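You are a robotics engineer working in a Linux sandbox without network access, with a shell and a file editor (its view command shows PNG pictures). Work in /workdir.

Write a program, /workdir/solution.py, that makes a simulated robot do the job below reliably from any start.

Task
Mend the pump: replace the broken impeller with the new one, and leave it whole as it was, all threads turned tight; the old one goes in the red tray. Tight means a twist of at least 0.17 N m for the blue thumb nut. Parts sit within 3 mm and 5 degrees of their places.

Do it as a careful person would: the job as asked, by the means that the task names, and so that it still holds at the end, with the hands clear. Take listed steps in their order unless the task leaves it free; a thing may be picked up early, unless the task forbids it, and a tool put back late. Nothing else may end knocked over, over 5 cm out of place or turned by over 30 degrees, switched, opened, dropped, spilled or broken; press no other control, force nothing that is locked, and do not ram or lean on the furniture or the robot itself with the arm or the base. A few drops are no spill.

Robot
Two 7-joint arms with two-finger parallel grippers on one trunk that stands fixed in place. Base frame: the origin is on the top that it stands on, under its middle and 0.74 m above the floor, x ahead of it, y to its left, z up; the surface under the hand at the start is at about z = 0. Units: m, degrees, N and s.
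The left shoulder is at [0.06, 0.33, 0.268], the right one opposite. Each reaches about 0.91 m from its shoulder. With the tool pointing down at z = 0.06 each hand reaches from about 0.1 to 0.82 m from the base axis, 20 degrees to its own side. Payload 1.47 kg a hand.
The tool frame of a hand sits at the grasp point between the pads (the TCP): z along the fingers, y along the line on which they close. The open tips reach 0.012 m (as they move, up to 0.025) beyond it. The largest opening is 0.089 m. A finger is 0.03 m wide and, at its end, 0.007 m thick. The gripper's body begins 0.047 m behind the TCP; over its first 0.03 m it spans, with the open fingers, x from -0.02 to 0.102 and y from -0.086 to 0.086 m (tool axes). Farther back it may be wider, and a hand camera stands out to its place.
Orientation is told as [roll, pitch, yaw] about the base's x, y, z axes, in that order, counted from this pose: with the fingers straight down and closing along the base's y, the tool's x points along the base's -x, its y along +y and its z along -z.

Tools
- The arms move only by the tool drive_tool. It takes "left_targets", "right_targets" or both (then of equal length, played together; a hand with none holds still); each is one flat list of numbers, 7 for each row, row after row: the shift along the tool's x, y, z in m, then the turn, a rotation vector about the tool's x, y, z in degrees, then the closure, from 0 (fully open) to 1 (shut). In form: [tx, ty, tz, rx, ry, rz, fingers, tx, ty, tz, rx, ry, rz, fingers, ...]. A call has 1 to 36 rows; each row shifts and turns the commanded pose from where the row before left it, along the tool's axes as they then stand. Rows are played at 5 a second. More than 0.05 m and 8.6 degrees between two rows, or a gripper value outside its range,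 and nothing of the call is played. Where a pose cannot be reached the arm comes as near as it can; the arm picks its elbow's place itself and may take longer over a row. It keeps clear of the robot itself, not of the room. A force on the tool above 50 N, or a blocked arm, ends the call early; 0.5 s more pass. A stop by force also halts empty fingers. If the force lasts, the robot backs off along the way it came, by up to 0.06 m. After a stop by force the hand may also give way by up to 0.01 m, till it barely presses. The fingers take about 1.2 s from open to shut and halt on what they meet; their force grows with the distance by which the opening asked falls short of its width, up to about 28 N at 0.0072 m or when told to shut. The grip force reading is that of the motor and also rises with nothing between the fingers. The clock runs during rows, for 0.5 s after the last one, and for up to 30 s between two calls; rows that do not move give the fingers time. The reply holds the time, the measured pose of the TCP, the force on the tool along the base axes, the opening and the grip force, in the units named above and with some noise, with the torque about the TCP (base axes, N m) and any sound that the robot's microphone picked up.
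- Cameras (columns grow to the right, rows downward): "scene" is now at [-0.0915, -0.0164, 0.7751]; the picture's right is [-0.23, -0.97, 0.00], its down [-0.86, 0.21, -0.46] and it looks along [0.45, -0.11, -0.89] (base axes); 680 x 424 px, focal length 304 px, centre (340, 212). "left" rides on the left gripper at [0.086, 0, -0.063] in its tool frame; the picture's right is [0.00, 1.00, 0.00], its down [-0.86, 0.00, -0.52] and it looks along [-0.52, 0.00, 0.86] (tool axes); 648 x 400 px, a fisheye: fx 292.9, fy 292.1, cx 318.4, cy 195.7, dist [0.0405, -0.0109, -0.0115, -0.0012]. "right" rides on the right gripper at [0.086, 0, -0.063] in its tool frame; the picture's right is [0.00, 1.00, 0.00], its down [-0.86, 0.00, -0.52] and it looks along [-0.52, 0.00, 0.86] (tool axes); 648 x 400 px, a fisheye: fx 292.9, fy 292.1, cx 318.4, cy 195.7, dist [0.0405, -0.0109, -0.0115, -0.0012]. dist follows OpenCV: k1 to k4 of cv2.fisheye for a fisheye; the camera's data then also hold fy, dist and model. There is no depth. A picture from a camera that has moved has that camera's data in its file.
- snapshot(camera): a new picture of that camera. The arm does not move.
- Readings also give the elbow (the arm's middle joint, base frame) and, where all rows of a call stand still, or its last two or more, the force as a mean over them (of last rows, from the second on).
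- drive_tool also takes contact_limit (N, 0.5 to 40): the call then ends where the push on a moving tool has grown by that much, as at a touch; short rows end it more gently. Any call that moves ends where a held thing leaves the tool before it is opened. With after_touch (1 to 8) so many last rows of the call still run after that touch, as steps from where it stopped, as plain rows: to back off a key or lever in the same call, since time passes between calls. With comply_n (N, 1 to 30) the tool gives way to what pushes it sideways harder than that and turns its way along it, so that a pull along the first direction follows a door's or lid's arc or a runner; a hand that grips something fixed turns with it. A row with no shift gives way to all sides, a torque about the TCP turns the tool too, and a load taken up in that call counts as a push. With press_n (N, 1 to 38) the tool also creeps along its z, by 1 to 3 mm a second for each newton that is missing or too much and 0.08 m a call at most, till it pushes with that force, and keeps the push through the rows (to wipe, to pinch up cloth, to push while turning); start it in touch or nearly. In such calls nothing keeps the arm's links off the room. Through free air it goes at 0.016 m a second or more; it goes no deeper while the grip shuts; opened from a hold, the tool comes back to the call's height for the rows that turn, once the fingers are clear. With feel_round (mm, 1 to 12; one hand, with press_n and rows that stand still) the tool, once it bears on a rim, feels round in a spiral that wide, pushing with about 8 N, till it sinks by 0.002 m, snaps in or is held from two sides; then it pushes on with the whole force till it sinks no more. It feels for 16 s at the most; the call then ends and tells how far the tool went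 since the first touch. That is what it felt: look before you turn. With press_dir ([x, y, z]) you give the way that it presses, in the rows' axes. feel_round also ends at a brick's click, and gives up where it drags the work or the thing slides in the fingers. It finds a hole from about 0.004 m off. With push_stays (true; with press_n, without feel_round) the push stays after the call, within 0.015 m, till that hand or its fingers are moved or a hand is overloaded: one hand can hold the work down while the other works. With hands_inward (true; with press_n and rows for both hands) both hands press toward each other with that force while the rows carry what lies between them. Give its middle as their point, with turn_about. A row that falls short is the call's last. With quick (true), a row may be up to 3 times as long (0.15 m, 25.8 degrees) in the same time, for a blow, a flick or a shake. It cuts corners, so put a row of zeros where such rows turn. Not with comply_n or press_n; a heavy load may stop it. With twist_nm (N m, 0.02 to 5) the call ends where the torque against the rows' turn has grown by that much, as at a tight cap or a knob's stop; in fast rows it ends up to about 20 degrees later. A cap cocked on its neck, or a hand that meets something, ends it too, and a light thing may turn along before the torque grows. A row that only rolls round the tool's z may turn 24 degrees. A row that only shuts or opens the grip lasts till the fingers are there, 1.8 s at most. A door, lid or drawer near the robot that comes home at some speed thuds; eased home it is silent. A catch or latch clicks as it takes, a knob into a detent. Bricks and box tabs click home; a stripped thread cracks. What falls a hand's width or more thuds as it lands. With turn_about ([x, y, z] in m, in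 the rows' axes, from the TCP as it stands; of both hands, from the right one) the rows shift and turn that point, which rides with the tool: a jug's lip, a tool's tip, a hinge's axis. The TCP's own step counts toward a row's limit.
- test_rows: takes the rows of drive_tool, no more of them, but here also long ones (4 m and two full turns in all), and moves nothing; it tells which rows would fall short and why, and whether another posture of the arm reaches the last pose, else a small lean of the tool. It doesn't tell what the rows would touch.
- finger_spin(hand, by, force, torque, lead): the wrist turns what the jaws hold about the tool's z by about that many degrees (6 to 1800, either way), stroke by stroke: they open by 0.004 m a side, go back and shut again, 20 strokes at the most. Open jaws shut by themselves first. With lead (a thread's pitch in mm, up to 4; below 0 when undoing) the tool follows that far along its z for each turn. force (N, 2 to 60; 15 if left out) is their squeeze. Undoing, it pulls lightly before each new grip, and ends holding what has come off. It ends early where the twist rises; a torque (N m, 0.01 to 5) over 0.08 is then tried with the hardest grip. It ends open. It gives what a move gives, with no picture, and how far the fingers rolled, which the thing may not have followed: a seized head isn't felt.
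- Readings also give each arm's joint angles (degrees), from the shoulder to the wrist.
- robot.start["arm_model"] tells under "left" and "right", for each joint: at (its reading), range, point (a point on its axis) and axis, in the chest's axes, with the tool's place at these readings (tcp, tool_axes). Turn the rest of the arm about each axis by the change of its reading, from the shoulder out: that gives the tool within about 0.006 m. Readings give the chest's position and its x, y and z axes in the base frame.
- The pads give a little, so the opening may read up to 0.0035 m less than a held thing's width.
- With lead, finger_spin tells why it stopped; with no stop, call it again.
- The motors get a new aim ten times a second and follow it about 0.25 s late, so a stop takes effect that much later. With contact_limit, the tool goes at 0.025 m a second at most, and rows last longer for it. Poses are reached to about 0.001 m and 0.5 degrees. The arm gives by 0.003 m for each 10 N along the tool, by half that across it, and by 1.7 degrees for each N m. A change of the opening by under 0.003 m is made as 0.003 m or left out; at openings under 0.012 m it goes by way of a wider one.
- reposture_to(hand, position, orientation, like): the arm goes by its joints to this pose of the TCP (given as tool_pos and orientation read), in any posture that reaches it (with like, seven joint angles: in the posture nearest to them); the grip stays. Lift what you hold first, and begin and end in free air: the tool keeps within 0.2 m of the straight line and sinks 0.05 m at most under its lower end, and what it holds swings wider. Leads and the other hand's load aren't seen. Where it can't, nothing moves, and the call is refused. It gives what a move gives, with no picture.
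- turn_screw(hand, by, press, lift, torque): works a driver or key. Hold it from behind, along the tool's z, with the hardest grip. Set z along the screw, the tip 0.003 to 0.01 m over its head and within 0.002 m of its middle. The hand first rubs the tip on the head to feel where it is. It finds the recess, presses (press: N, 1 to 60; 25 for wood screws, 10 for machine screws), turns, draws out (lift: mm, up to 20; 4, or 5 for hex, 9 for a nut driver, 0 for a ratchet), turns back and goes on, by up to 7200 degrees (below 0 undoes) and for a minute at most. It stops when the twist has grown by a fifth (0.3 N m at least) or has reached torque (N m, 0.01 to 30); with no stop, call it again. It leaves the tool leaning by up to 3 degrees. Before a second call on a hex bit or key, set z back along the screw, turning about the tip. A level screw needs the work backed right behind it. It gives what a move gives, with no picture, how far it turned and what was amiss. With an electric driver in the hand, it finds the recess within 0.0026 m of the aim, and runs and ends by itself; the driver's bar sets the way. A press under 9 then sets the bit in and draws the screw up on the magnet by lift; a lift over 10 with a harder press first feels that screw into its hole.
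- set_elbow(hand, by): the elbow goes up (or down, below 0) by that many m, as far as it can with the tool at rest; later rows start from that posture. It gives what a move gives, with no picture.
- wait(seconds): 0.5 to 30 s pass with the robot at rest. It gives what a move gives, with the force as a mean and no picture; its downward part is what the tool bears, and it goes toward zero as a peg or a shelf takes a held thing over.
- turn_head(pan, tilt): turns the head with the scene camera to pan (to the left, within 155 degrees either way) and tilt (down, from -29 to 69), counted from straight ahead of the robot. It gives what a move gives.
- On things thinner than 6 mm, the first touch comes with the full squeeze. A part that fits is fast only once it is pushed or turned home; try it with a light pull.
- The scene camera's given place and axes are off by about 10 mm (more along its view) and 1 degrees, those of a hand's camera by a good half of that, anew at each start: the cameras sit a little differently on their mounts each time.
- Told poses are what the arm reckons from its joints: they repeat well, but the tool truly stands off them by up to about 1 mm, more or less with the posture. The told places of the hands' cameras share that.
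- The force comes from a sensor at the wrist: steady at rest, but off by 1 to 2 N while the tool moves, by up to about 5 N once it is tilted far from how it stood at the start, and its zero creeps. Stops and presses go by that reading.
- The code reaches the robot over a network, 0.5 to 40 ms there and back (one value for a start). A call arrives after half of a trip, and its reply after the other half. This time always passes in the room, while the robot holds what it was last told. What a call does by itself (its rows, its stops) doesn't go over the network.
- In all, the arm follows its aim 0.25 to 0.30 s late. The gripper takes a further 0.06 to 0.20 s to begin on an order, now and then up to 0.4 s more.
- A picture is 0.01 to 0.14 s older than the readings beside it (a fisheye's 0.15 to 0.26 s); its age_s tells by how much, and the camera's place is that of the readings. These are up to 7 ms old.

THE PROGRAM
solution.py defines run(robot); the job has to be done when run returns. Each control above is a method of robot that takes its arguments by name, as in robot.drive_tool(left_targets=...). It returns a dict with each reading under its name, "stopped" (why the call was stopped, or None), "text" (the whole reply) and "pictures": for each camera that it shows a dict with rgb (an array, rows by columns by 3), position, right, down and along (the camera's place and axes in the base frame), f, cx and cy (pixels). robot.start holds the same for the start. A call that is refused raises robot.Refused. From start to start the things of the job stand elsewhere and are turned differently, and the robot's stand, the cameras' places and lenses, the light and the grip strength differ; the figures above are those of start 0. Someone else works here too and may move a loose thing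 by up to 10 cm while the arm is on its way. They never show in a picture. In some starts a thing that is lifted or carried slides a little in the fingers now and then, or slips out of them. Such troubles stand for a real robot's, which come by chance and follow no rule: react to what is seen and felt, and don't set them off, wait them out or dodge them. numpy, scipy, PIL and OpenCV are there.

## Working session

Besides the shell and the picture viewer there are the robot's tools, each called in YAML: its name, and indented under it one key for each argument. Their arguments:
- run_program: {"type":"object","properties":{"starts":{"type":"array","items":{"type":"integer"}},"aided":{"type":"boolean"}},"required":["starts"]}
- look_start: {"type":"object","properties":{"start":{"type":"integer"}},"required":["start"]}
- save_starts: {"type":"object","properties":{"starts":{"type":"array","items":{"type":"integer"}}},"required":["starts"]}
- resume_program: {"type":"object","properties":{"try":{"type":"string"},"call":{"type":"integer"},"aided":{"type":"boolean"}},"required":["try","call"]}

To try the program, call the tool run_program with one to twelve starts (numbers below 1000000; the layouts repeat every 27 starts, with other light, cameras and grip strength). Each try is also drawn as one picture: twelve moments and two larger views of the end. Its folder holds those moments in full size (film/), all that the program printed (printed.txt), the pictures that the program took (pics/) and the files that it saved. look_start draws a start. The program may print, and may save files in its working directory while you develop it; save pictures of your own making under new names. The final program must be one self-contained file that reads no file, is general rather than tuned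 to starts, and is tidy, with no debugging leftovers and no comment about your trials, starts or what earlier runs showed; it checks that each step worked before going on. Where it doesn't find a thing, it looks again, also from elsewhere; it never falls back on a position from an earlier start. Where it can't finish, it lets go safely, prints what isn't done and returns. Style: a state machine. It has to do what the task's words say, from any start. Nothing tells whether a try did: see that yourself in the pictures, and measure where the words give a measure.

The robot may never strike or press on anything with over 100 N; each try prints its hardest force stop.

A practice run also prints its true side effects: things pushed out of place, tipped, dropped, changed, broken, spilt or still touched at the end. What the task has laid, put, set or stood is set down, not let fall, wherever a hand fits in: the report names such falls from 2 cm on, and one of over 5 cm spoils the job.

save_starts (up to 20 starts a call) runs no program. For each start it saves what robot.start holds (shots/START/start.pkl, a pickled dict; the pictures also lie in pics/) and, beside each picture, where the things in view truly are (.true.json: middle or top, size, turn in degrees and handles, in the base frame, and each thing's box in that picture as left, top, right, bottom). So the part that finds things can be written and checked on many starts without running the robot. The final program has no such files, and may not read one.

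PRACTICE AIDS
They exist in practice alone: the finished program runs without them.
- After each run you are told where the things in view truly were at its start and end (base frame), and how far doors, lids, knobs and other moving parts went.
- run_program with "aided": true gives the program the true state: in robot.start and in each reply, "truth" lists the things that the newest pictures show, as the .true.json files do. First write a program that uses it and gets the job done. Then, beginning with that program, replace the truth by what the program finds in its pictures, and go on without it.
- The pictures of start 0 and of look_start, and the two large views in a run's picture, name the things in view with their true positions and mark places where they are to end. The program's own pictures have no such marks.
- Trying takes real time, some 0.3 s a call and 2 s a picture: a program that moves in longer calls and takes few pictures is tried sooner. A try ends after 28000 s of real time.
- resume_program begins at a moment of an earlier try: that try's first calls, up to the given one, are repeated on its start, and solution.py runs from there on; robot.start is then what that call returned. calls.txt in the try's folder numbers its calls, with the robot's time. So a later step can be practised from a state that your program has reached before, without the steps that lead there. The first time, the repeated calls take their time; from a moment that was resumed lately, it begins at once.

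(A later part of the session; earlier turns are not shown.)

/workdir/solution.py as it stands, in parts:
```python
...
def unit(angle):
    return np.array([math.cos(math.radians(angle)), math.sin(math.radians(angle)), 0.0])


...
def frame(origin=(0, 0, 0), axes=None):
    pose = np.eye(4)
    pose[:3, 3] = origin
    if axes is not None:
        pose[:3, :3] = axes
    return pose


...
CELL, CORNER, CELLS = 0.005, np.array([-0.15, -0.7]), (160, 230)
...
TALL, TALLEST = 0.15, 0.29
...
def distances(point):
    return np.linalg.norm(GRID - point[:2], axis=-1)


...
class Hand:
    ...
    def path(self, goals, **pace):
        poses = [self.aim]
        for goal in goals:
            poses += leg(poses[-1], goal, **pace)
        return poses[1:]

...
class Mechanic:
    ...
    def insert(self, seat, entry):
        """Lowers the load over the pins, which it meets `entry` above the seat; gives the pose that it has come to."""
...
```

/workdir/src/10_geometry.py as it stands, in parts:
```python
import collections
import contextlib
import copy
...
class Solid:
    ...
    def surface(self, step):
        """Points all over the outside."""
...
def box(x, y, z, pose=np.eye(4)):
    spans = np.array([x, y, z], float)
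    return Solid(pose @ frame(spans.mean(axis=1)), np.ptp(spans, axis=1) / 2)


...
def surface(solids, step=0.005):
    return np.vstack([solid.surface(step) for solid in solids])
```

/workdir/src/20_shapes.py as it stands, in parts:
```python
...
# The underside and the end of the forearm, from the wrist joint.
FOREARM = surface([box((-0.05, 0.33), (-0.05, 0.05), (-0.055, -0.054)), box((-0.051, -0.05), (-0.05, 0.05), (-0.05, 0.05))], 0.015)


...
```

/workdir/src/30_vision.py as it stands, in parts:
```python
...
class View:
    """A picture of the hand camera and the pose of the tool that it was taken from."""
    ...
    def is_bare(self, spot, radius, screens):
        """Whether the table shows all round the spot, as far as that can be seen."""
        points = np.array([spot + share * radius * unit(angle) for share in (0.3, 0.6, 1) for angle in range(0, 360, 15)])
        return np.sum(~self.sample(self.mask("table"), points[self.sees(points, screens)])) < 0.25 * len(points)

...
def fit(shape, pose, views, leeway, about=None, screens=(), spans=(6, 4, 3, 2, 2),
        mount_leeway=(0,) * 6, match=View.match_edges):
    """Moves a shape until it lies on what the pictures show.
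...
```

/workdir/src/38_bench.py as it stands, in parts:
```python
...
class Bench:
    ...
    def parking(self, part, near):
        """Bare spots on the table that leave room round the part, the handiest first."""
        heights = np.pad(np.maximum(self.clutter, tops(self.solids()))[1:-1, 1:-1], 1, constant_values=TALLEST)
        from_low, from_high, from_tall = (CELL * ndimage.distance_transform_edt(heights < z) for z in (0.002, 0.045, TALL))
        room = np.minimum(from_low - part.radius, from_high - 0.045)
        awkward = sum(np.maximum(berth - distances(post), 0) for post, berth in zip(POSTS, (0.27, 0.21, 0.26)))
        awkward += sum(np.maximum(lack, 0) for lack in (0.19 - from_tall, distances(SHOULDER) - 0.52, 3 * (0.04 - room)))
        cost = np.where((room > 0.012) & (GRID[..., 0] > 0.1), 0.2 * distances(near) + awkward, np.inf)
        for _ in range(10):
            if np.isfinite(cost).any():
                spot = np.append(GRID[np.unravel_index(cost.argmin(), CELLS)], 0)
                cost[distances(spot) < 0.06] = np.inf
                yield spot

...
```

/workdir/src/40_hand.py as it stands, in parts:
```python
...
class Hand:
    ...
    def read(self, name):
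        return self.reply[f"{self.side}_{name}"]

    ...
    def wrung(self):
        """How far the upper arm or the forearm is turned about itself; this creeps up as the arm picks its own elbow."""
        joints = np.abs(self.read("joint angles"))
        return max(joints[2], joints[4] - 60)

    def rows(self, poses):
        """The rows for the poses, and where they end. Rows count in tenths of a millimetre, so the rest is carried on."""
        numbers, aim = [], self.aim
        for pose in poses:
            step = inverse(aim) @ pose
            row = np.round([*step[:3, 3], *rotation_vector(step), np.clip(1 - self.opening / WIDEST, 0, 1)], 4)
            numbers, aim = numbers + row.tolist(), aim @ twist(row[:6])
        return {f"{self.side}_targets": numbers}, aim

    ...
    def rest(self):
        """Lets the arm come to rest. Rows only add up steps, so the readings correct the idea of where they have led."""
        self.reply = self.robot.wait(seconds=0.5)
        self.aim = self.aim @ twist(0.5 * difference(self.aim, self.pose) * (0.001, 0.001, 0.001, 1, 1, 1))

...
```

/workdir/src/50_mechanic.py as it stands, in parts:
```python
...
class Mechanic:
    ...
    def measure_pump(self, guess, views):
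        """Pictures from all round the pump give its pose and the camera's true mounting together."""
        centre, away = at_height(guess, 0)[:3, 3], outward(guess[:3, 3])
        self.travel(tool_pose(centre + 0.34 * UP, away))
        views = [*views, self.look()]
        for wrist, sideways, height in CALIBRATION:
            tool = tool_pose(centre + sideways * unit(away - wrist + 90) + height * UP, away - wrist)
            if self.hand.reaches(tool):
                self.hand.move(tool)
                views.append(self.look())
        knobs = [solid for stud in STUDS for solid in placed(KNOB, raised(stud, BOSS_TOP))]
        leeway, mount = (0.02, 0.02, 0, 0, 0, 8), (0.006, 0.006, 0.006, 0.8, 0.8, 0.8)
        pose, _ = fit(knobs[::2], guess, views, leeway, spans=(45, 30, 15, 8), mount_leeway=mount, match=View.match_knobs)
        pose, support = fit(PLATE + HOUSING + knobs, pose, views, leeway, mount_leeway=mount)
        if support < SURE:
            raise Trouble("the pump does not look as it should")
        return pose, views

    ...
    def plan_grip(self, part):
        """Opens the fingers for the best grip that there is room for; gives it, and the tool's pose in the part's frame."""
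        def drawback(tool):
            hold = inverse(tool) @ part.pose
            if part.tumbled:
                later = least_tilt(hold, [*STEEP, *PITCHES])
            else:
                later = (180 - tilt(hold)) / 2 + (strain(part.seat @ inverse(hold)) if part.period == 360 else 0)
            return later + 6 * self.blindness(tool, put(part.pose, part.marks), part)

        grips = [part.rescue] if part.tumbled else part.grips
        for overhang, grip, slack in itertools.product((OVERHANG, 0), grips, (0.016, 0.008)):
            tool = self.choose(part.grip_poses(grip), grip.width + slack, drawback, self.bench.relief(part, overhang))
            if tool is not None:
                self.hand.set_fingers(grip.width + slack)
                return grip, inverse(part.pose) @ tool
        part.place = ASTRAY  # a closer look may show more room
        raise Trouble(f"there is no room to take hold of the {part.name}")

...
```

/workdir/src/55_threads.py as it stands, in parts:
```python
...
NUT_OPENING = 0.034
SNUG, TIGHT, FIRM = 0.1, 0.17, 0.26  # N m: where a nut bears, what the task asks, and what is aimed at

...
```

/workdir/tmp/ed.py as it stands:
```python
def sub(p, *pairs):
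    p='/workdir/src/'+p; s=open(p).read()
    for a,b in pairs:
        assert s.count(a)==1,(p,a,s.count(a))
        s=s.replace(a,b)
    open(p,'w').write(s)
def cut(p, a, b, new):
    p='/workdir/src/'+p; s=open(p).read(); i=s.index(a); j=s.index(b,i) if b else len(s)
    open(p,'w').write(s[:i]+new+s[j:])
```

```bash
cd /workdir; for d in runs/03[3-5]_*; do echo -n "$d: "; grep -h "tighten twist" $d/log.txt | awk '{printf "%s ", $4}'; echo; done; grep -h -A14 "next_state -> TIGHTEN" runs/035_start153/log.txt | cut -c1-150 | head -50
```

```text
runs/033_start135: 
runs/033_start137: 
runs/033_start142: 
runs/033_start146: 
runs/033_start148: 
runs/033_start150: 
runs/034_start137: 
runs/034_start142: 
runs/034_start148: 
runs/034_start152: 
runs/035_start153: 0.26 0.35 0.28 
runs/035_start154: 0.29 0.26 0.27 
runs/035_start155: 0.28 0.27 0.38 
runs/035_start156: 0.31 0.27 0.32 
runs/035_start157: 0.27 0.29 0.27 
runs/035_start158: 0.32 0.29 0.32 
runs/035_start159: 0.26 0.30 0.29 
runs/035_start160: 0.30 0.31 0.28 
runs/035_start161: 0.27 0.26 0.32 
runs/035_start162: 0.31 0.29 0.37 
runs/035_start163: 0.28 0.34 0.33 
runs/035_start164: 0.29 0.26 0.26 
 840.1 next_state -> TIGHTEN call 463
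 841.0    #465 drive 1  [96.4, -73.0, 169.2] [0.0, 0.0, -103.7] F [0.2, 0.5, -0.3] Tz 0.01 gap 0.0397 J [22, 17, -9]  
 845.5    #466 drive 19  [186.3, -101.3, 164.5] [0.1, 0.3, 25.6] F [0.5, 0.7, 0.3] Tz 0.01 gap 0.0397 J [-18, -13, -134]  
 847.3    #467 drive 6 {'contact_limit': 5.0} [186.2, -100.8, 134.4] [0.1, 0.3, 25.5] F [-0.3, 0.1, 0.0] Tz 0.01 gap 0.0397 J [-19, -14, -134]  
 849.2    #468 drive 1  [186.1, -100.9, 134.2] [0.1, -0.2, 25.6] F [0.1, 0.0, 0.9] Tz 0.08 gap 0.025 J [-18, -14, -133]  
 850.0    #469 drive 1  [186.1, -100.9, 134.2] [0.1, -0.2, 20.5] F [0.1, 1.9, 0.4] Tz 0.21 gap 0.025 J [-17, -13, -129]  
 850.8    #470 drive 1  [186.0, -100.9, 134.2] [0.1, -0.2, 15.7] F [0.0, 0.5, 0.0] Tz 0.25 gap 0.025 J [-16, -12, -125]  
 851.6    #471 drive 1  [186.0, -100.9, 134.1] [0.1, -0.2, 10.9] F [0.9, 1.1, 0.0] Tz 0.25 gap 0.025 J [-15, -12, -121]  
 852.4    #472 drive 1  [186.1, -100.9, 134.1] [0.1, -0.1, 5.9] F [-0.2, 0.5, 0.6] Tz 0.24 gap 0.025 J [-14, -11, -116]  
 853.2    #473 drive 1  [186.0, -100.9, 134.1] [0.1, 0.0, 0.9] F [0.0, -0.2, 0.1] Tz 0.24 gap 0.025 J [-13, -10, -112]  
 854.0    #474 drive 1  [186.0, -100.8, 134.1] [0.1, 0.0, -4.4] F [0.0, 0.5, 0.8] Tz 0.15 gap 0.025 J [-12, -9, -107]  
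 854.8    #475 drive 1  [185.8, -100.8, 134.1] [0.1, 0.0, -9.2] F [-0.4, 0.0, 0.3] Tz 0.27 gap 0.0243 J [-11, -8, -103]  
 854.8 tighten twist 0.26
 856.0    #476 drive 1  [185.9, -101.1, 135.2] [0.1, 0.0, -9.6] F [0.2, 0.4, 0.1] Tz 0.0 gap 0.0397 J [-11, -8, -103]  
 856.8    #477 drive 1  [186.2, -100.6, 169.7] [0.2, 0.0, -9.6] F [-0.1, 0.7, 0.1] Tz 0.0 gap 0.0397 J [-10, -7, -103]  
 856.8 next_state -> TIGHTEN call 477
 857.7    #479 drive 1  [186.1, -100.7, 169.4] [0.1, 0.0, -9.6] F [-0.3, 0.4, 0.4] Tz 0.0 gap 0.0397 J [-10, -7, -103]  
 859.9    #480 drive 8  [157.4, -11.7, 164.8] [-0.2, 0.2, 37.2] F [0.3, 0.2, -0.2] Tz 0.0 gap 0.0397 J [-15, -7, -138]  
 861.7    #481 drive 6 {'contact_limit': 5.0} [157.8, -11.1, 134.8] [-0.2, 0.2, 37.2] F [0.0, 0.4, 0.0] Tz 0.01 gap 0.0397 J [-16, -7, -139]  
 863.7    #482 drive 1  [157.9, -11.4, 134.7] [-0.2, 0.2, 37.2] F [0.4, 2.3, -0.6] Tz 0.06 gap 0.025 J [-16, -7, -139]  
 864.5    #483 drive 1  [157.9, -11.3, 134.7] [-0.2, 0.2, 32.7] F [0.4, -0.2, 0.3] Tz 0.36 gap 0.025 J [-15, -7, -135]  
 864.5 tighten twist 0.35
 865.7    #484 drive 1  [157.8, -11.3, 134.7] [-0.2, 0.2, 32.1] F [-0.5, 0.2, -0.1] Tz 0.01 gap 0.0397 J [-15, -7, -134]  
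 866.5    #485 drive 1  [157.4, -11.8, 169.4] [-0.1, 0.1, 32.1] F [-0.1, 0.3, 0.4] Tz 0.01 gap 0.0397 J [-14, -7, -134]  
 866.5 next_state -> TIGHTEN call 485
 867.4    #487 drive 1  [157.6, -11.4, 170.2] [0.0, 0.0, 32.2] F [-0.2, 0.5, 0.2] Tz 0.0 gap 0.0397 J [-14, -7, -134]  
 869.0    #488 drive 5  [96.5, -73.6, 164.0] [0.2, 0.1, 46.3] F [0.3, 0.5, 0.0] Tz 0.01 gap 0.0397 J [-10, -7, -139]  
 870.8    #489 drive 6 {'contact_limit': 5.0} [96.4, -73.1, 134.3] [0.2, 0.2, 46.2] F [-0.1, 0.5, 0.4] Tz 0.01 gap 0.0397 J [-10, -7, -139]  
 872.7    #490 drive 1  [96.2, -72.9, 134.3] [0.2, 0.1, 46.2] F [-0.4, -0.1, 1.0] Tz 0.0 gap 0.024 J [-10, -7, -139]  
 873.5    #491 drive 1  [96.2, -72.9, 134.3] [0.2, 0.1, 41.6] F [0.6, 0.6, 0.4] Tz 0.29 gap 0.024 J [-9, -7, -135]  
 873.5 tighten twist 0.28
 874.7    #492 drive 1  [96.2, -72.9, 134.2] [0.2, 0.1, 41.1] F [-0.1, 0.7, 0.5] Tz 0.01 gap 0.0397 J [-9, -7, -134]  
 875.5    #493 drive 1  [96.3, -73.3, 169.6] [0.3, 0.0, 41.1] F [0.3, 0.4, 0.5] Tz 0.0 gap 0.0397 J [-9, -7, -133]  
 875.5 next_state -> INSPECT call 493
 875.5 choose [340.2, -374.9, 150.2] w-69 lean[0.0, -0.0]
 881.0    #495 drive 23  [342.2, -374.0, 149.5] [-0.1, -0.1, -119.5] F [-0.2, 0.8, 0.2] Tz 0.0 gap 0.0397 J [-24, -16, -56]  
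 882.1 look 51 [342.0, -373.7, 149.6] w-69 lean[-0.0, 0.1]
 882.1 choose [148.7, -63.6, 194.0] w-63 lean[0.0, -0.0]
 886.2    #499 drive 15  [148.5, -63.3, 193.7] [-0.1, -0.2, -45.1] F [0.1, 0.3, -0.1] Tz 0.01 gap 0.0397 J [7, 5, -68]  
```

```bash
cd /workdir; python3 - <<'E'
import sys; sys.path.insert(0,'tmp')
from ed import *
sub('55_threads.py',("0.1, 0.17, 0.26","0.1, 0.17, 0.3"))
sub('20_shapes.py',("FOREARM = surface([box((-0.05, 0.33), (-0.05, 0.05), (-0.055, -0.054)), box((-0.051, -0.05), (-0.05, 0.05), (-0.05, 0.05))], 0.015)",
"FOREARM = surface([box((-0.05, 0.33), (-0.05, 0.05), (-0.055, -0.054)),\n                   box((-0.051, -0.05), (-0.05, 0.05), (-0.05, 0.05))], 0.015)"))
sub('10_geometry.py',("import collections\n",'''"""Mends the pump: takes off the nuts and the housing, swaps the impeller, and puts all together again.

The right arm does the work and its hand camera the looking. Things are found by their colour, and
measured by fitting their shapes to the edges in the pictures. The state machine is `Job`, at the end.
"""

import collections
'''))
E
./build.sh final; awk 'length>120{print FILENAME": "FNR": "length}' src/[1-8]*.py; python3 -m pyflakes solution.py 2>&1 | head; grep -n -i -E "truth|open\(|pickle|trial|start [0-9]|debug" solution.py
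```

```text
1638 solution.py
src/30_vision.py: 96: 122
src/38_bench.py: 62: 123
src/38_bench.py: 65: 121
src/40_hand.py: 99: 121
src/40_hand.py: 104: 122
src/40_hand.py: 158: 121
src/50_mechanic.py: 128: 122
src/50_mechanic.py: 194: 124
python3.13: No module named pyflakes
```

```bash
cd /workdir; python3 - <<'E'
import sys; sys.path.insert(0,'tmp')
from ed import *
sub('30_vision.py',("""        points = np.array([spot + share * radius * unit(angle) for share in (0.3, 0.6, 1) for angle in range(0, 360, 15)])
""","""        points = spot + radius * np.array([share * unit(turn) for share in (0.3, 0.6, 1) for turn in range(0, 360, 15)])
"""))
sub('38_bench.py',("""        from_low, from_high, from_tall = (CELL * ndimage.distance_transform_edt(heights < z) for z in (0.002, 0.045, TALL))
""","""        from_low, from_high, from_tall = (CELL * ndimage.distance_transform_edt(heights < z)
                                          for z in (0.002, 0.045, TALL))
"""),("""        awkward += sum(np.maximum(lack, 0) for lack in (0.19 - from_tall, distances(SHOULDER) - 0.52, 3 * (0.04 - room)))
""","""        for lack in (0.19 - from_tall, distances(SHOULDER) - 0.52, 3 * (0.04 - room)):
            awkward += np.maximum(lack, 0)
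"""))
sub('40_hand.py',('''"""How far the upper arm or the forearm is turned about itself; this creeps up as the arm picks its own elbow."""''',
'''"""How far the upper arm or the forearm is turned about itself, which creeps up as the arm moves about."""'''),
('''"""The rows for the poses, and where they end. Rows count in tenths of a millimetre, so the rest is carried on."""''',
'''"""The rows for the poses, and where they end. They count in tenths of a millimetre; the rest is carried on."""'''),
('''"""Lets the arm come to rest. Rows only add up steps, so the readings correct the idea of where they have led."""''',
'''"""Lets the arm come to rest. Rows only add up steps, so the readings have to tell where they have led."""'''))
sub('50_mechanic.py',("""        pose, _ = fit(knobs[::2], guess, views, leeway, spans=(45, 30, 15, 8), mount_leeway=mount, match=View.match_knobs)
""","""        pose, _ = fit(knobs[::2], guess, views, leeway, spans=(45, 30, 15, 8), mount_leeway=mount,
                      match=View.match_knobs)
"""),('''"""Opens the fingers for the best grip that there is room for; gives it, and the tool's pose in the part's frame."""''',
'''"""Opens the fingers for the best grip that has room; gives it, and the tool's pose in the part's frame."""'''))
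E
./build.sh final; awk 'length>120{print FILENAME": "FNR": "length}' src/[1-8]*.py
python3 - <<'E'
import ast,re
src=open('/workdir/solution.py').read()
t=ast.parse(src)
names=set()
for n in ast.walk(t):
    if isinstance(n,(ast.FunctionDef,ast.ClassDef)): names.add(n.name)
for n in t.body:
    if isinstance(n,ast.Assign):
        for x in ast.walk(n):
            if isinstance(x,ast.Name) and isinstance(x.ctx,ast.Store): names.add(x.id)
    if isinstance(n,(ast.Import,ast.ImportFrom)):
        for a in n.names: names.add(a.asname or a.name)
print([n for n in sorted(names) if len(re.findall(r'\b'+n+r'\b',src))<2])
E
```

```text
1641 solution.py
['MAST', 'fit_housing', 'fit_new', 'inspect', 'place_nut', 'ready_arms', 'recover', 'remove_housing', 'remove_nut', 'scrap_old', 'set_right', 'survey']
```

run_program:
  starts: [200,201,202,203,204,205,206,207,208,209,210,211]

```text
start 200: the program ran to its end; ended at 915 s after 493 calls; force stops 0; side effects: none; picture: runs/038_start200/film.png
truly, at the start (base frame, m): new impeller middle [0.32, -0.011, 0.012], turned -44.0 degrees; pump housing middle [0.26, 0.103, 0.103], turned -90.0 degrees; blue thumb nut middle [0.26, 0.047, 0.113], turned -90.0 degrees; blue thumb nut middle [0.303, 0.13, 0.113], turned -90.0 degrees; blue thumb nut middle [0.217, 0.13, 0.113], turned -90.0 degrees; broken impeller middle [0.26, 0.1, 0.086], turned -90.0 degrees; red tray inside top [0.166, -0.051, 0.004], turned -117.0 degrees; pump leaflet middle [0.546, -0.148, 0.133], turned -88.0 degrees; red tray middle [0.166, -0.051, 0.013], turned -117.0 degrees
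truly, at the end (base frame, m): new impeller middle [0.26, 0.1, 0.086], turned 90.0 degrees; pump housing middle [0.261, 0.103, 0.103], turned -90.0 degrees; blue thumb nut middle [0.26, 0.047, 0.113], turned -27.0 degrees; blue thumb nut middle [0.303, 0.13, 0.113], turned -70.0 degrees; blue thumb nut middle [0.217, 0.13, 0.113], turned -93.0 degrees; broken impeller middle [0.166, -0.052, 0.016], turned -92.0 degrees; red tray inside top [0.166, -0.051, 0.004], turned -117.0 degrees; pump leaflet middle [0.546, -0.148, 0.133], turned -88.0 degrees; red tray middle [0.166, -0.051, 0.013], turned -117.0 degrees
The pump is mended.

start 201: the program ran to its end; ended at 825 s after 468 calls; force stops 0; side effects: none; picture: runs/038_start201/film.png
truly, at the start (base frame, m): new impeller middle [0.371, -0.205, 0.012], turned -110.0 degrees; pump housing middle [0.147, -0.062, 0.103], turned -45.0 degrees; blue thumb nut middle [0.186, -0.101, 0.113], turned -45.0 degrees; blue thumb nut middle [0.158, -0.011, 0.113], turned -45.0 degrees; blue thumb nut middle [0.096, -0.073, 0.113], turned -45.0 degrees; broken impeller middle [0.148, -0.064, 0.086], turned -45.0 degrees; red tray inside top [0.371, -0.371, 0.004], turned 45.0 degrees; pump leaflet middle [0.496, -0.006, 0.133], turned -57.0 degrees; red tray middle [0.371, -0.371, 0.013], turned 45.0 degrees
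truly, at the end (base frame, m): new impeller middle [0.148, -0.064, 0.086], turned -45.0 degrees; pump housing middle [0.147, -0.061, 0.103], turned -45.0 degrees; blue thumb nut middle [0.186, -0.101, 0.113], turned -51.0 degrees; blue thumb nut middle [0.158, -0.011, 0.113], turned 16.0 degrees; blue thumb nut middle [0.096, -0.073, 0.113], turned -36.0 degrees; broken impeller middle [0.373, -0.372, 0.016], turned 164.0 degrees; red tray inside top [0.371, -0.371, 0.004], turned 45.0 degrees; pump leaflet middle [0.496, -0.006, 0.133], turned -57.0 degrees; red tray middle [0.371, -0.371, 0.013], turned 45.0 degrees
The pump is mended.

start 202: the program ran to its end; ended at 949 s after 504 calls; force stops 0; side effects: none; picture: runs/038_start202/film.png
truly, at the start (base frame, m): new impeller middle [0.249, -0.147, 0.012], turned 2.0 degrees; pump housing middle [0.21, 0.103, 0.103], turned -90.0 degrees; blue thumb nut middle [0.21, 0.047, 0.113], turned -90.0 degrees; blue thumb nut middle [0.253, 0.13, 0.113], turned -90.0 degrees; blue thumb nut middle [0.167, 0.13, 0.113], turned -90.0 degrees; broken impeller middle [0.21, 0.1, 0.086], turned -90.0 degrees; red tray inside top [0.085, -0.16, 0.004], turned -125.0 degrees; pump leaflet middle [0.484, -0.016, 0.133], turned -91.0 degrees; pencil case middle [0.536, 0.525, 0.03], turned -83.0 degrees
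truly, at the end (base frame, m): new impeller middle [0.21, 0.1, 0.086], turned 0.0 degrees; pump housing middle [0.21, 0.103, 0.103], turned -90.0 degrees; blue thumb nut middle [0.21, 0.047, 0.113], turned -21.0 degrees; blue thumb nut middle [0.253, 0.13, 0.113], turned -125.0 degrees; blue thumb nut middle [0.167, 0.13, 0.113], turned -75.0 degrees; broken impeller middle [0.099, -0.141, 0.016], turned -120.0 degrees; red tray inside top [0.085, -0.16, 0.004], turned -125.0 degrees; pump leaflet middle [0.484, -0.016, 0.133], turned -91.0 degrees; red tray middle [0.085, -0.16, 0.013], turned -125.0 degrees
While fitting the new impeller: the new impeller is not where it was seen
The pump is mended.

start 203: the program ran to its end; ended at 932 s after 484 calls; force stops 0; side effects: none; picture: runs/038_start203/film.png
truly, at the start (base frame, m): new impeller middle [0.334, -0.053, 0.012], turned 98.0 degrees; pump housing middle [0.26, 0.103, 0.103], turned -90.0 degrees; blue thumb nut middle [0.26, 0.047, 0.113], turned -90.0 degrees; blue thumb nut middle [0.303, 0.13, 0.113], turned -90.0 degrees; blue thumb nut middle [0.217, 0.13, 0.113], turned -90.0 degrees; broken impeller middle [0.26, 0.1, 0.086], turned -90.0 degrees; red tray inside top [0.229, -0.241, 0.004], turned 25.0 degrees; pump leaflet middle [0.545, -0.166, 0.133], turned -71.0 degrees; red tray middle [0.229, -0.241, 0.013], turned 25.0 degrees
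truly, at the end (base frame, m): new impeller middle [0.26, 0.101, 0.086], turned 0.0 degrees; pump housing middle [0.261, 0.103, 0.103], turned -90.0 degrees; blue thumb nut middle [0.26, 0.047, 0.113], turned -60.0 degrees; blue thumb nut middle [0.303, 0.13, 0.113], turned -61.0 degrees; blue thumb nut middle [0.217, 0.13, 0.113], turned -103.0 degrees; broken impeller middle [0.252, -0.233, 0.016], turned -117.0 degrees; red tray inside top [0.229, -0.241, 0.004], turned 25.0 degrees; pump leaflet middle [0.545, -0.166, 0.133], turned -71.0 degrees; red tray middle [0.229, -0.241, 0.013], turned 25.0 degrees
The pump is mended.

start 204: the program ran to its end; ended at 828 s after 515 calls; force stops 0; side effects: none; picture: runs/038_start204/film.png
truly, at the start (base frame, m): new impeller middle [0.322, -0.245, 0.012], turned 176.0 degrees; pump housing middle [0.21, 0.003, 0.103], turned -90.0 degrees; blue thumb nut middle [0.21, -0.053, 0.113], turned -90.0 degrees; blue thumb nut middle [0.253, 0.03, 0.113], turned -90.0 degrees; blue thumb nut middle [0.167, 0.03, 0.113], turned -90.0 degrees; broken impeller middle [0.21, 0.0, 0.086], turned -90.0 degrees; red tray inside top [0.083, -0.184, 0.004], turned -93.0 degrees; pump leaflet middle [0.548, -0.215, 0.133], turned -88.0 degrees
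truly, at the end (base frame, m): new impeller middle [0.21, 0.0, 0.086], turned -180.0 degrees; pump housing middle [0.211, 0.003, 0.103], turned -90.0 degrees; blue thumb nut middle [0.21, -0.053, 0.113], turned -38.0 degrees; blue thumb nut middle [0.294, 0.023, 0.008], turned -83.0 degrees; blue thumb nut middle [0.255, 0.147, 0.008], turned -88.0 degrees; broken impeller middle [0.086, -0.159, 0.016], turned -83.0 degrees; red tray inside top [0.083, -0.184, 0.004], turned -93.0 degrees; pump leaflet middle [0.548, -0.215, 0.133], turned -88.0 degrees
While putting a nut on its stud: the nut is not where it was seen
While putting a nut on its stud: there is no room to take hold of the nut
While putting a nut on its stud: there is no room to take hold of the nut
While putting a nut on its stud: there is no room to take hold of the nut
While putting a nut on its stud: there is no room to take hold of the nut
While putting a nut on its stud: there is no room to take hold of the nut
While putting a nut on its stud: there is no room to take hold of the nut
While putting a nut on its stud: there is no room to take hold of the nut
While putting a nut on its stud: there is no room to take hold of the nut
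While putting a nut on its stud: there is no room to take hold of the nut
While putting a nut on its stud: there is no room to take hold of the nut
Not done: nut lying loose, not on its seat; nut lying loose, not on its seat; nut not tightened; nut not tightened; nut not tightened.

start 205: the program ran to its end; ended at 904 s after 477 calls; force stops 0; side effects: none; picture: runs/038_start205/film.png
truly, at the start (base frame, m): new impeller middle [0.141, -0.047, 0.012], turned -70.0 degrees; pump housing middle [0.21, 0.103, 0.103], turned -90.0 degrees; blue thumb nut middle [0.21, 0.047, 0.113], turned -90.0 degrees; blue thumb nut middle [0.253, 0.13, 0.113], turned -90.0 degrees; blue thumb nut middle [0.167, 0.13, 0.113], turned -90.0 degrees; broken impeller middle [0.21, 0.1, 0.086], turned -90.0 degrees; red tray inside top [0.195, -0.191, 0.004], turned 156.0 degrees; pump leaflet middle [0.447, -0.033, 0.133], turned -85.0 degrees; red tray middle [0.195, -0.191, 0.013], turned 156.0 degrees
truly, at the end (base frame, m): new impeller middle [0.21, 0.1, 0.086], turned -90.0 degrees; pump housing middle [0.211, 0.103, 0.103], turned -90.0 degrees; blue thumb nut middle [0.21, 0.047, 0.113], turned -46.0 degrees; blue thumb nut middle [0.253, 0.13, 0.113], turned -75.0 degrees; blue thumb nut middle [0.167, 0.13, 0.113], turned 39.0 degrees; broken impeller middle [0.195, -0.193, 0.016], turned -120.0 degrees; red tray inside top [0.195, -0.191, 0.004], turned 156.0 degrees; pump leaflet middle [0.447, -0.033, 0.133], turned -85.0 degrees; red tray middle [0.195, -0.191, 0.013], turned 156.0 degrees
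The pump is mended.

start 206: the program ran to its end; ended at 910 s after 496 calls; force stops 0; side effects: none; picture: runs/038_start206/film.png
truly, at the start (base frame, m): new impeller middle [0.172, 0.126, 0.012], turned -24.0 degrees; pump housing middle [0.26, 0.103, 0.103], turned -90.0 degrees; blue thumb nut middle [0.26, 0.047, 0.113], turned -90.0 degrees; blue thumb nut middle [0.303, 0.131, 0.113], turned -90.0 degrees; blue thumb nut middle [0.217, 0.13, 0.113], turned -90.0 degrees; broken impeller middle [0.26, 0.1, 0.086], turned -90.0 degrees; red tray inside top [0.243, -0.118, 0.004], turned 167.0 degrees; pencil case middle [0.586, 0.525, 0.03], turned -83.0 degrees; pump leaflet middle [0.523, -0.12, 0.133], turned -92.0 degrees; red tray middle [0.243, -0.118, 0.013], turned 167.0 degrees
truly, at the end (base frame, m): new impeller middle [0.26, 0.1, 0.086], turned -90.0 degrees; pump housing middle [0.259, 0.103, 0.103], turned -90.0 degrees; blue thumb nut middle [0.26, 0.047, 0.113], turned -54.0 degrees; blue thumb nut middle [0.303, 0.131, 0.113], turned -79.0 degrees; blue thumb nut middle [0.217, 0.13, 0.113], turned 25.0 degrees; broken impeller middle [0.244, -0.119, 0.016], turned -104.0 degrees; red tray inside top [0.243, -0.118, 0.004], turned 167.0 degrees; pump leaflet middle [0.523, -0.12, 0.133], turned -92.0 degrees; red tray middle [0.243, -0.118, 0.013], turned 167.0 degrees
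While putting a nut on its stud: the nut is not where it was seen
The pump is mended.

start 207: the program ran to its end; ended at 910 s after 551 calls; force stops 0; side effects: none; picture: runs/038_start207/film.png
truly, at the start (base frame, m): new impeller middle [0.129, -0.203, 0.012], turned 58.0 degrees; pump housing middle [0.147, -0.062, 0.103], turned -45.0 degrees; blue thumb nut middle [0.186, -0.101, 0.113], turned -45.0 degrees; blue thumb nut middle [0.158, -0.011, 0.113], turned -45.0 degrees; blue thumb nut middle [0.096, -0.073, 0.113], turned -45.0 degrees; broken impeller middle [0.148, -0.064, 0.086], turned -45.0 degrees; red tray inside top [0.339, -0.376, 0.004], turned -20.0 degrees; pump leaflet middle [0.473, -0.052, 0.133], turned -32.0 degrees; red tray middle [0.339, -0.376, 0.013], turned -20.0 degrees
truly, at the end (base frame, m): new impeller middle [0.149, -0.063, 0.086], turned 45.0 degrees; pump housing middle [0.147, -0.061, 0.103], turned -45.0 degrees; blue thumb nut middle [0.186, -0.101, 0.113], turned -42.0 degrees; blue thumb nut middle [0.158, -0.011, 0.113], turned -5.0 degrees; blue thumb nut middle [0.096, -0.073, 0.113], turned -46.0 degrees; broken impeller middle [0.34, -0.376, 0.016], turned -116.0 degrees; red tray inside top [0.339, -0.376, 0.004], turned -20.0 degrees; pump leaflet middle [0.473, -0.052, 0.133], turned -32.0 degrees; red tray middle [0.339, -0.376, 0.013], turned -20.0 degrees
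While putting the housing back: stopped in row 5 (right hand): the held thing left the tool; the commanded pose is now the measured one
The pump is mended.

start 208: the program ran to its end; ended at 832 s after 475 calls; force stops 0; side effects: none; picture: runs/038_start208/film.png
truly, at the start (base frame, m): new impeller middle [0.201, -0.352, 0.012], turned -32.0 degrees; pump housing middle [0.147, -0.062, 0.103], turned -45.0 degrees; blue thumb nut middle [0.186, -0.101, 0.113], turned -45.0 degrees; blue thumb nut middle [0.158, -0.011, 0.113], turned -45.0 degrees; blue thumb nut middle [0.096, -0.073, 0.113], turned -45.0 degrees; broken impeller middle [0.148, -0.064, 0.086], turned -45.0 degrees; red tray inside top [0.367, -0.46, 0.004], turned -29.0 degrees; red tray middle [0.367, -0.46, 0.013], turned -29.0 degrees; pump leaflet middle [0.506, -0.056, 0.133], turned -62.0 degrees
truly, at the end (base frame, m): new impeller middle [0.149, -0.063, 0.086], turned 45.0 degrees; pump housing middle [0.147, -0.061, 0.103], turned -45.0 degrees; blue thumb nut middle [0.186, -0.101, 0.113], turned -24.0 degrees; blue thumb nut middle [0.158, -0.011, 0.113], turned -21.0 degrees; blue thumb nut middle [0.096, -0.073, 0.113], turned -39.0 degrees; broken impeller middle [0.367, -0.461, 0.016], turned -136.0 degrees; red tray inside top [0.367, -0.46, 0.004], turned -29.0 degrees; pump leaflet middle [0.506, -0.056, 0.133], turned -62.0 degrees
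The pump is mended.

start 209: the program ran to its end; ended at 845 s after 459 calls; force stops 0; side effects: none; picture: runs/038_start209/film.png
truly, at the start (base frame, m): new impeller middle [0.232, -0.163, 0.012], turned 11.0 degrees; pump housing middle [0.147, -0.062, 0.103], turned -45.0 degrees; blue thumb nut middle [0.186, -0.101, 0.113], turned -45.0 degrees; blue thumb nut middle [0.158, -0.011, 0.113], turned -45.0 degrees; blue thumb nut middle [0.096, -0.073, 0.113], turned -45.0 degrees; broken impeller middle [0.148, -0.064, 0.086], turned -45.0 degrees; red tray inside top [0.361, -0.424, 0.004], turned -66.0 degrees; pump leaflet middle [0.529, -0.032, 0.133], turned -42.0 degrees; red tray middle [0.361, -0.424, 0.013], turned -66.0 degrees
truly, at the end (base frame, m): new impeller middle [0.149, -0.063, 0.086], turned 135.0 degrees; pump housing middle [0.147, -0.061, 0.103], turned -45.0 degrees; blue thumb nut middle [0.186, -0.101, 0.113], turned 39.0 degrees; blue thumb nut middle [0.158, -0.011, 0.113], turned 6.0 degrees; blue thumb nut middle [0.096, -0.073, 0.113], turned -35.0 degrees; broken impeller middle [0.361, -0.426, 0.016], turned -135.0 degrees; red tray inside top [0.361, -0.424, 0.004], turned -66.0 degrees; pump leaflet middle [0.529, -0.032, 0.133], turned -42.0 degrees
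The pump is mended.

start 210: the program ran to its end; ended at 881 s after 531 calls; force stops 0; side effects: none; picture: runs/038_start210/film.png
truly, at the start (base frame, m): new impeller middle [0.116, -0.073, 0.012], turned -103.0 degrees; pump housing middle [0.21, -0.047, 0.103], turned -90.0 degrees; blue thumb nut middle [0.21, -0.103, 0.113], turned -90.0 degrees; blue thumb nut middle [0.253, -0.02, 0.113], turned -90.0 degrees; blue thumb nut middle [0.167, -0.02, 0.113], turned -90.0 degrees; broken impeller middle [0.21, -0.05, 0.086], turned -90.0 degrees; red tray inside top [0.177, -0.367, 0.004], turned 82.0 degrees; pump leaflet middle [0.484, -0.17, 0.133], turned -100.0 degrees; red tray middle [0.177, -0.367, 0.013], turned 82.0 degrees
truly, at the end (base frame, m): new impeller middle [0.21, -0.05, 0.086], turned 180.0 degrees; pump housing middle [0.21, -0.048, 0.103], turned -90.0 degrees; blue thumb nut middle [0.21, -0.103, 0.113], turned -73.0 degrees; blue thumb nut middle [0.253, -0.02, 0.113], turned -99.0 degrees; blue thumb nut middle [0.167, -0.02, 0.113], turned 25.0 degrees; broken impeller middle [0.175, -0.367, 0.016], turned 138.0 degrees; red tray inside top [0.177, -0.367, 0.004], turned 82.0 degrees; pump leaflet middle [0.484, -0.17, 0.133], turned -100.0 degrees
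The pump is mended.

start 211: the program ran to its end; ended at 1000 s after 536 calls; force stops 0; side effects: none; picture: runs/038_start211/film.png
truly, at the start (base frame, m): new impeller middle [0.28, -0.207, 0.012], turned -46.0 degrees; pump housing middle [0.21, -0.047, 0.103], turned -90.0 degrees; blue thumb nut middle [0.21, -0.103, 0.113], turned -90.0 degrees; blue thumb nut middle [0.253, -0.02, 0.113], turned -90.0 degrees; blue thumb nut middle [0.167, -0.02, 0.113], turned -90.0 degrees; broken impeller middle [0.21, -0.05, 0.086], turned -90.0 degrees; red tray inside top [0.289, -0.341, 0.004], turned 149.0 degrees; pump leaflet middle [0.538, -0.294, 0.133], turned -95.0 degrees; red tray middle [0.289, -0.341, 0.013], turned 149.0 degrees
truly, at the end (base frame, m): new impeller middle [0.21, -0.049, 0.086], turned 0.0 degrees; pump housing middle [0.21, -0.047, 0.103], turned -90.0 degrees; blue thumb nut middle [0.21, -0.103, 0.113], turned -92.0 degrees; blue thumb nut middle [0.253, -0.02, 0.113], turned -142.0 degrees; blue thumb nut middle [0.167, -0.02, 0.113], turned 12.0 degrees; broken impeller middle [0.288, -0.342, 0.016], turned -117.0 degrees; red tray inside top [0.289, -0.341, 0.004], turned 149.0 degrees; pump leaflet middle [0.538, -0.294, 0.133], turned -95.0 degrees; red tray middle [0.289, -0.341, 0.013], turned 149.0 degrees
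While screwing a nut down: the nut does not run down its thread
The pump is mended.
```

View /workdir/runs/038_start204/film.png

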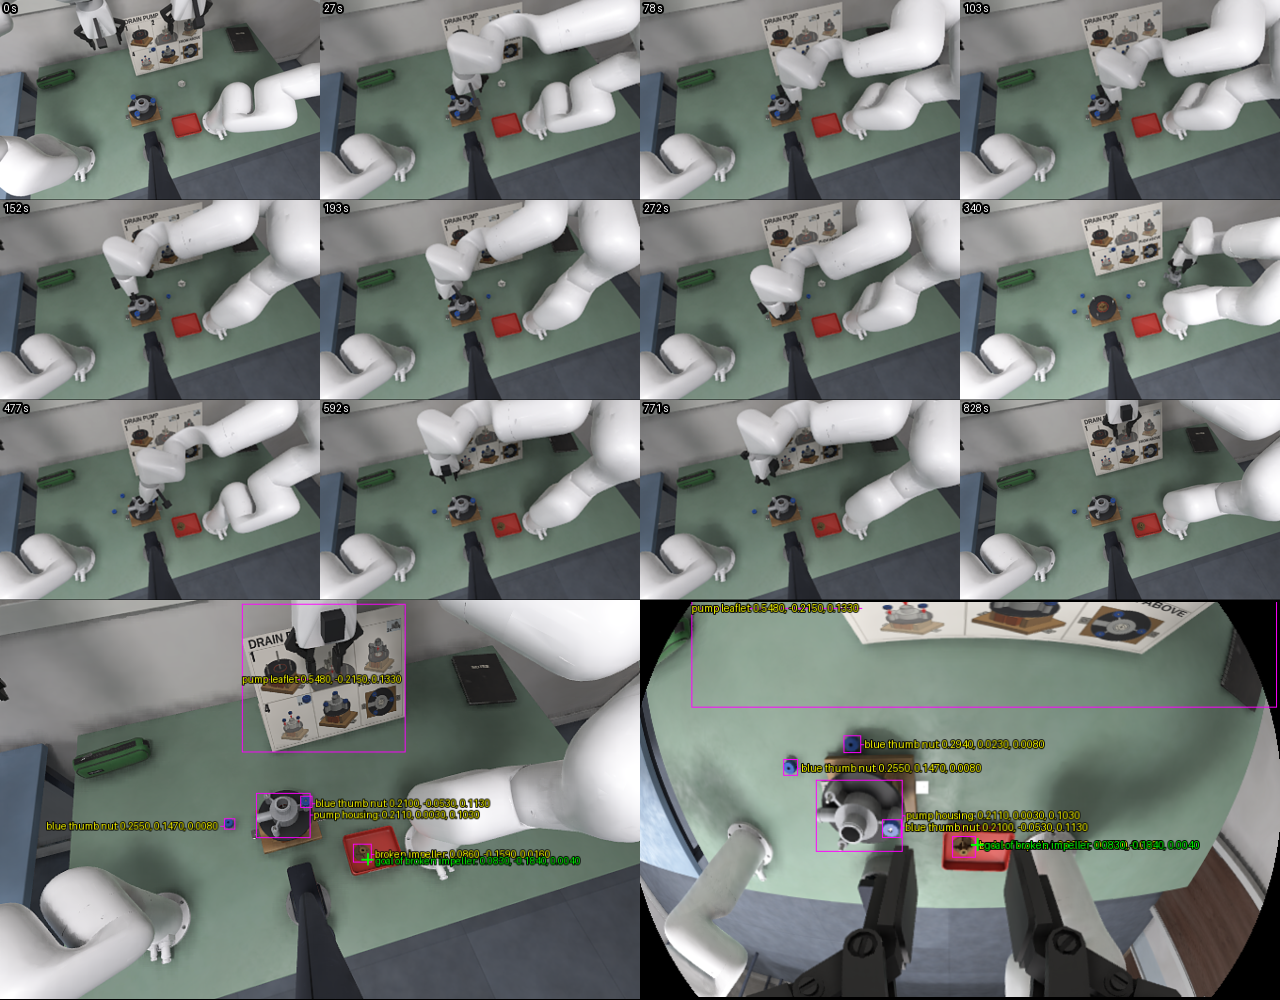

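```bash
cd /workdir; ls runs/038_start204 runs/038_start204/pics | head -30; ls runs/038_start204/pics | wc -l; tail -75 runs/038_start204/calls.txt | cut -c1-140 | head -20; cp solution.py tmp/solution_038.py
```

```text
runs/038_start204:
calls.txt
film
film.png
pics
printed.txt
solution.py

runs/038_start204/pics:
000_left.json
000_left.png
000_right.json
000_right.png
000_scene.json
000_scene.png
008_right.json
008_right.png
012_right.json
012_right.png
015_right.json
015_right.png
019_right.json
019_right.png
024_right.json
024_right.png
028_right.json
028_right.png
033_right.json
033_right.png
037_right.json
194
441 735.6 s wait
442 735.6 s snapshot
443 738.1 s drive_tool
444 739.1 s set_elbow
445 740.1 s wait
446 740.1 s snapshot
447 741.6 s test_rows
448 743.6 s drive_tool
449 744.4 s set_elbow
450 745.4 s wait
451 745.4 s snapshot
452 745.6 s test_rows
453 748.2 s drive_tool
454 749.2 s wait
455 749.2 s snapshot
456 752.6 s wait
457 756.6 s drive_tool
458 757.6 s wait
459 757.6 s snapshot
460 760.5 s drive_tool
```

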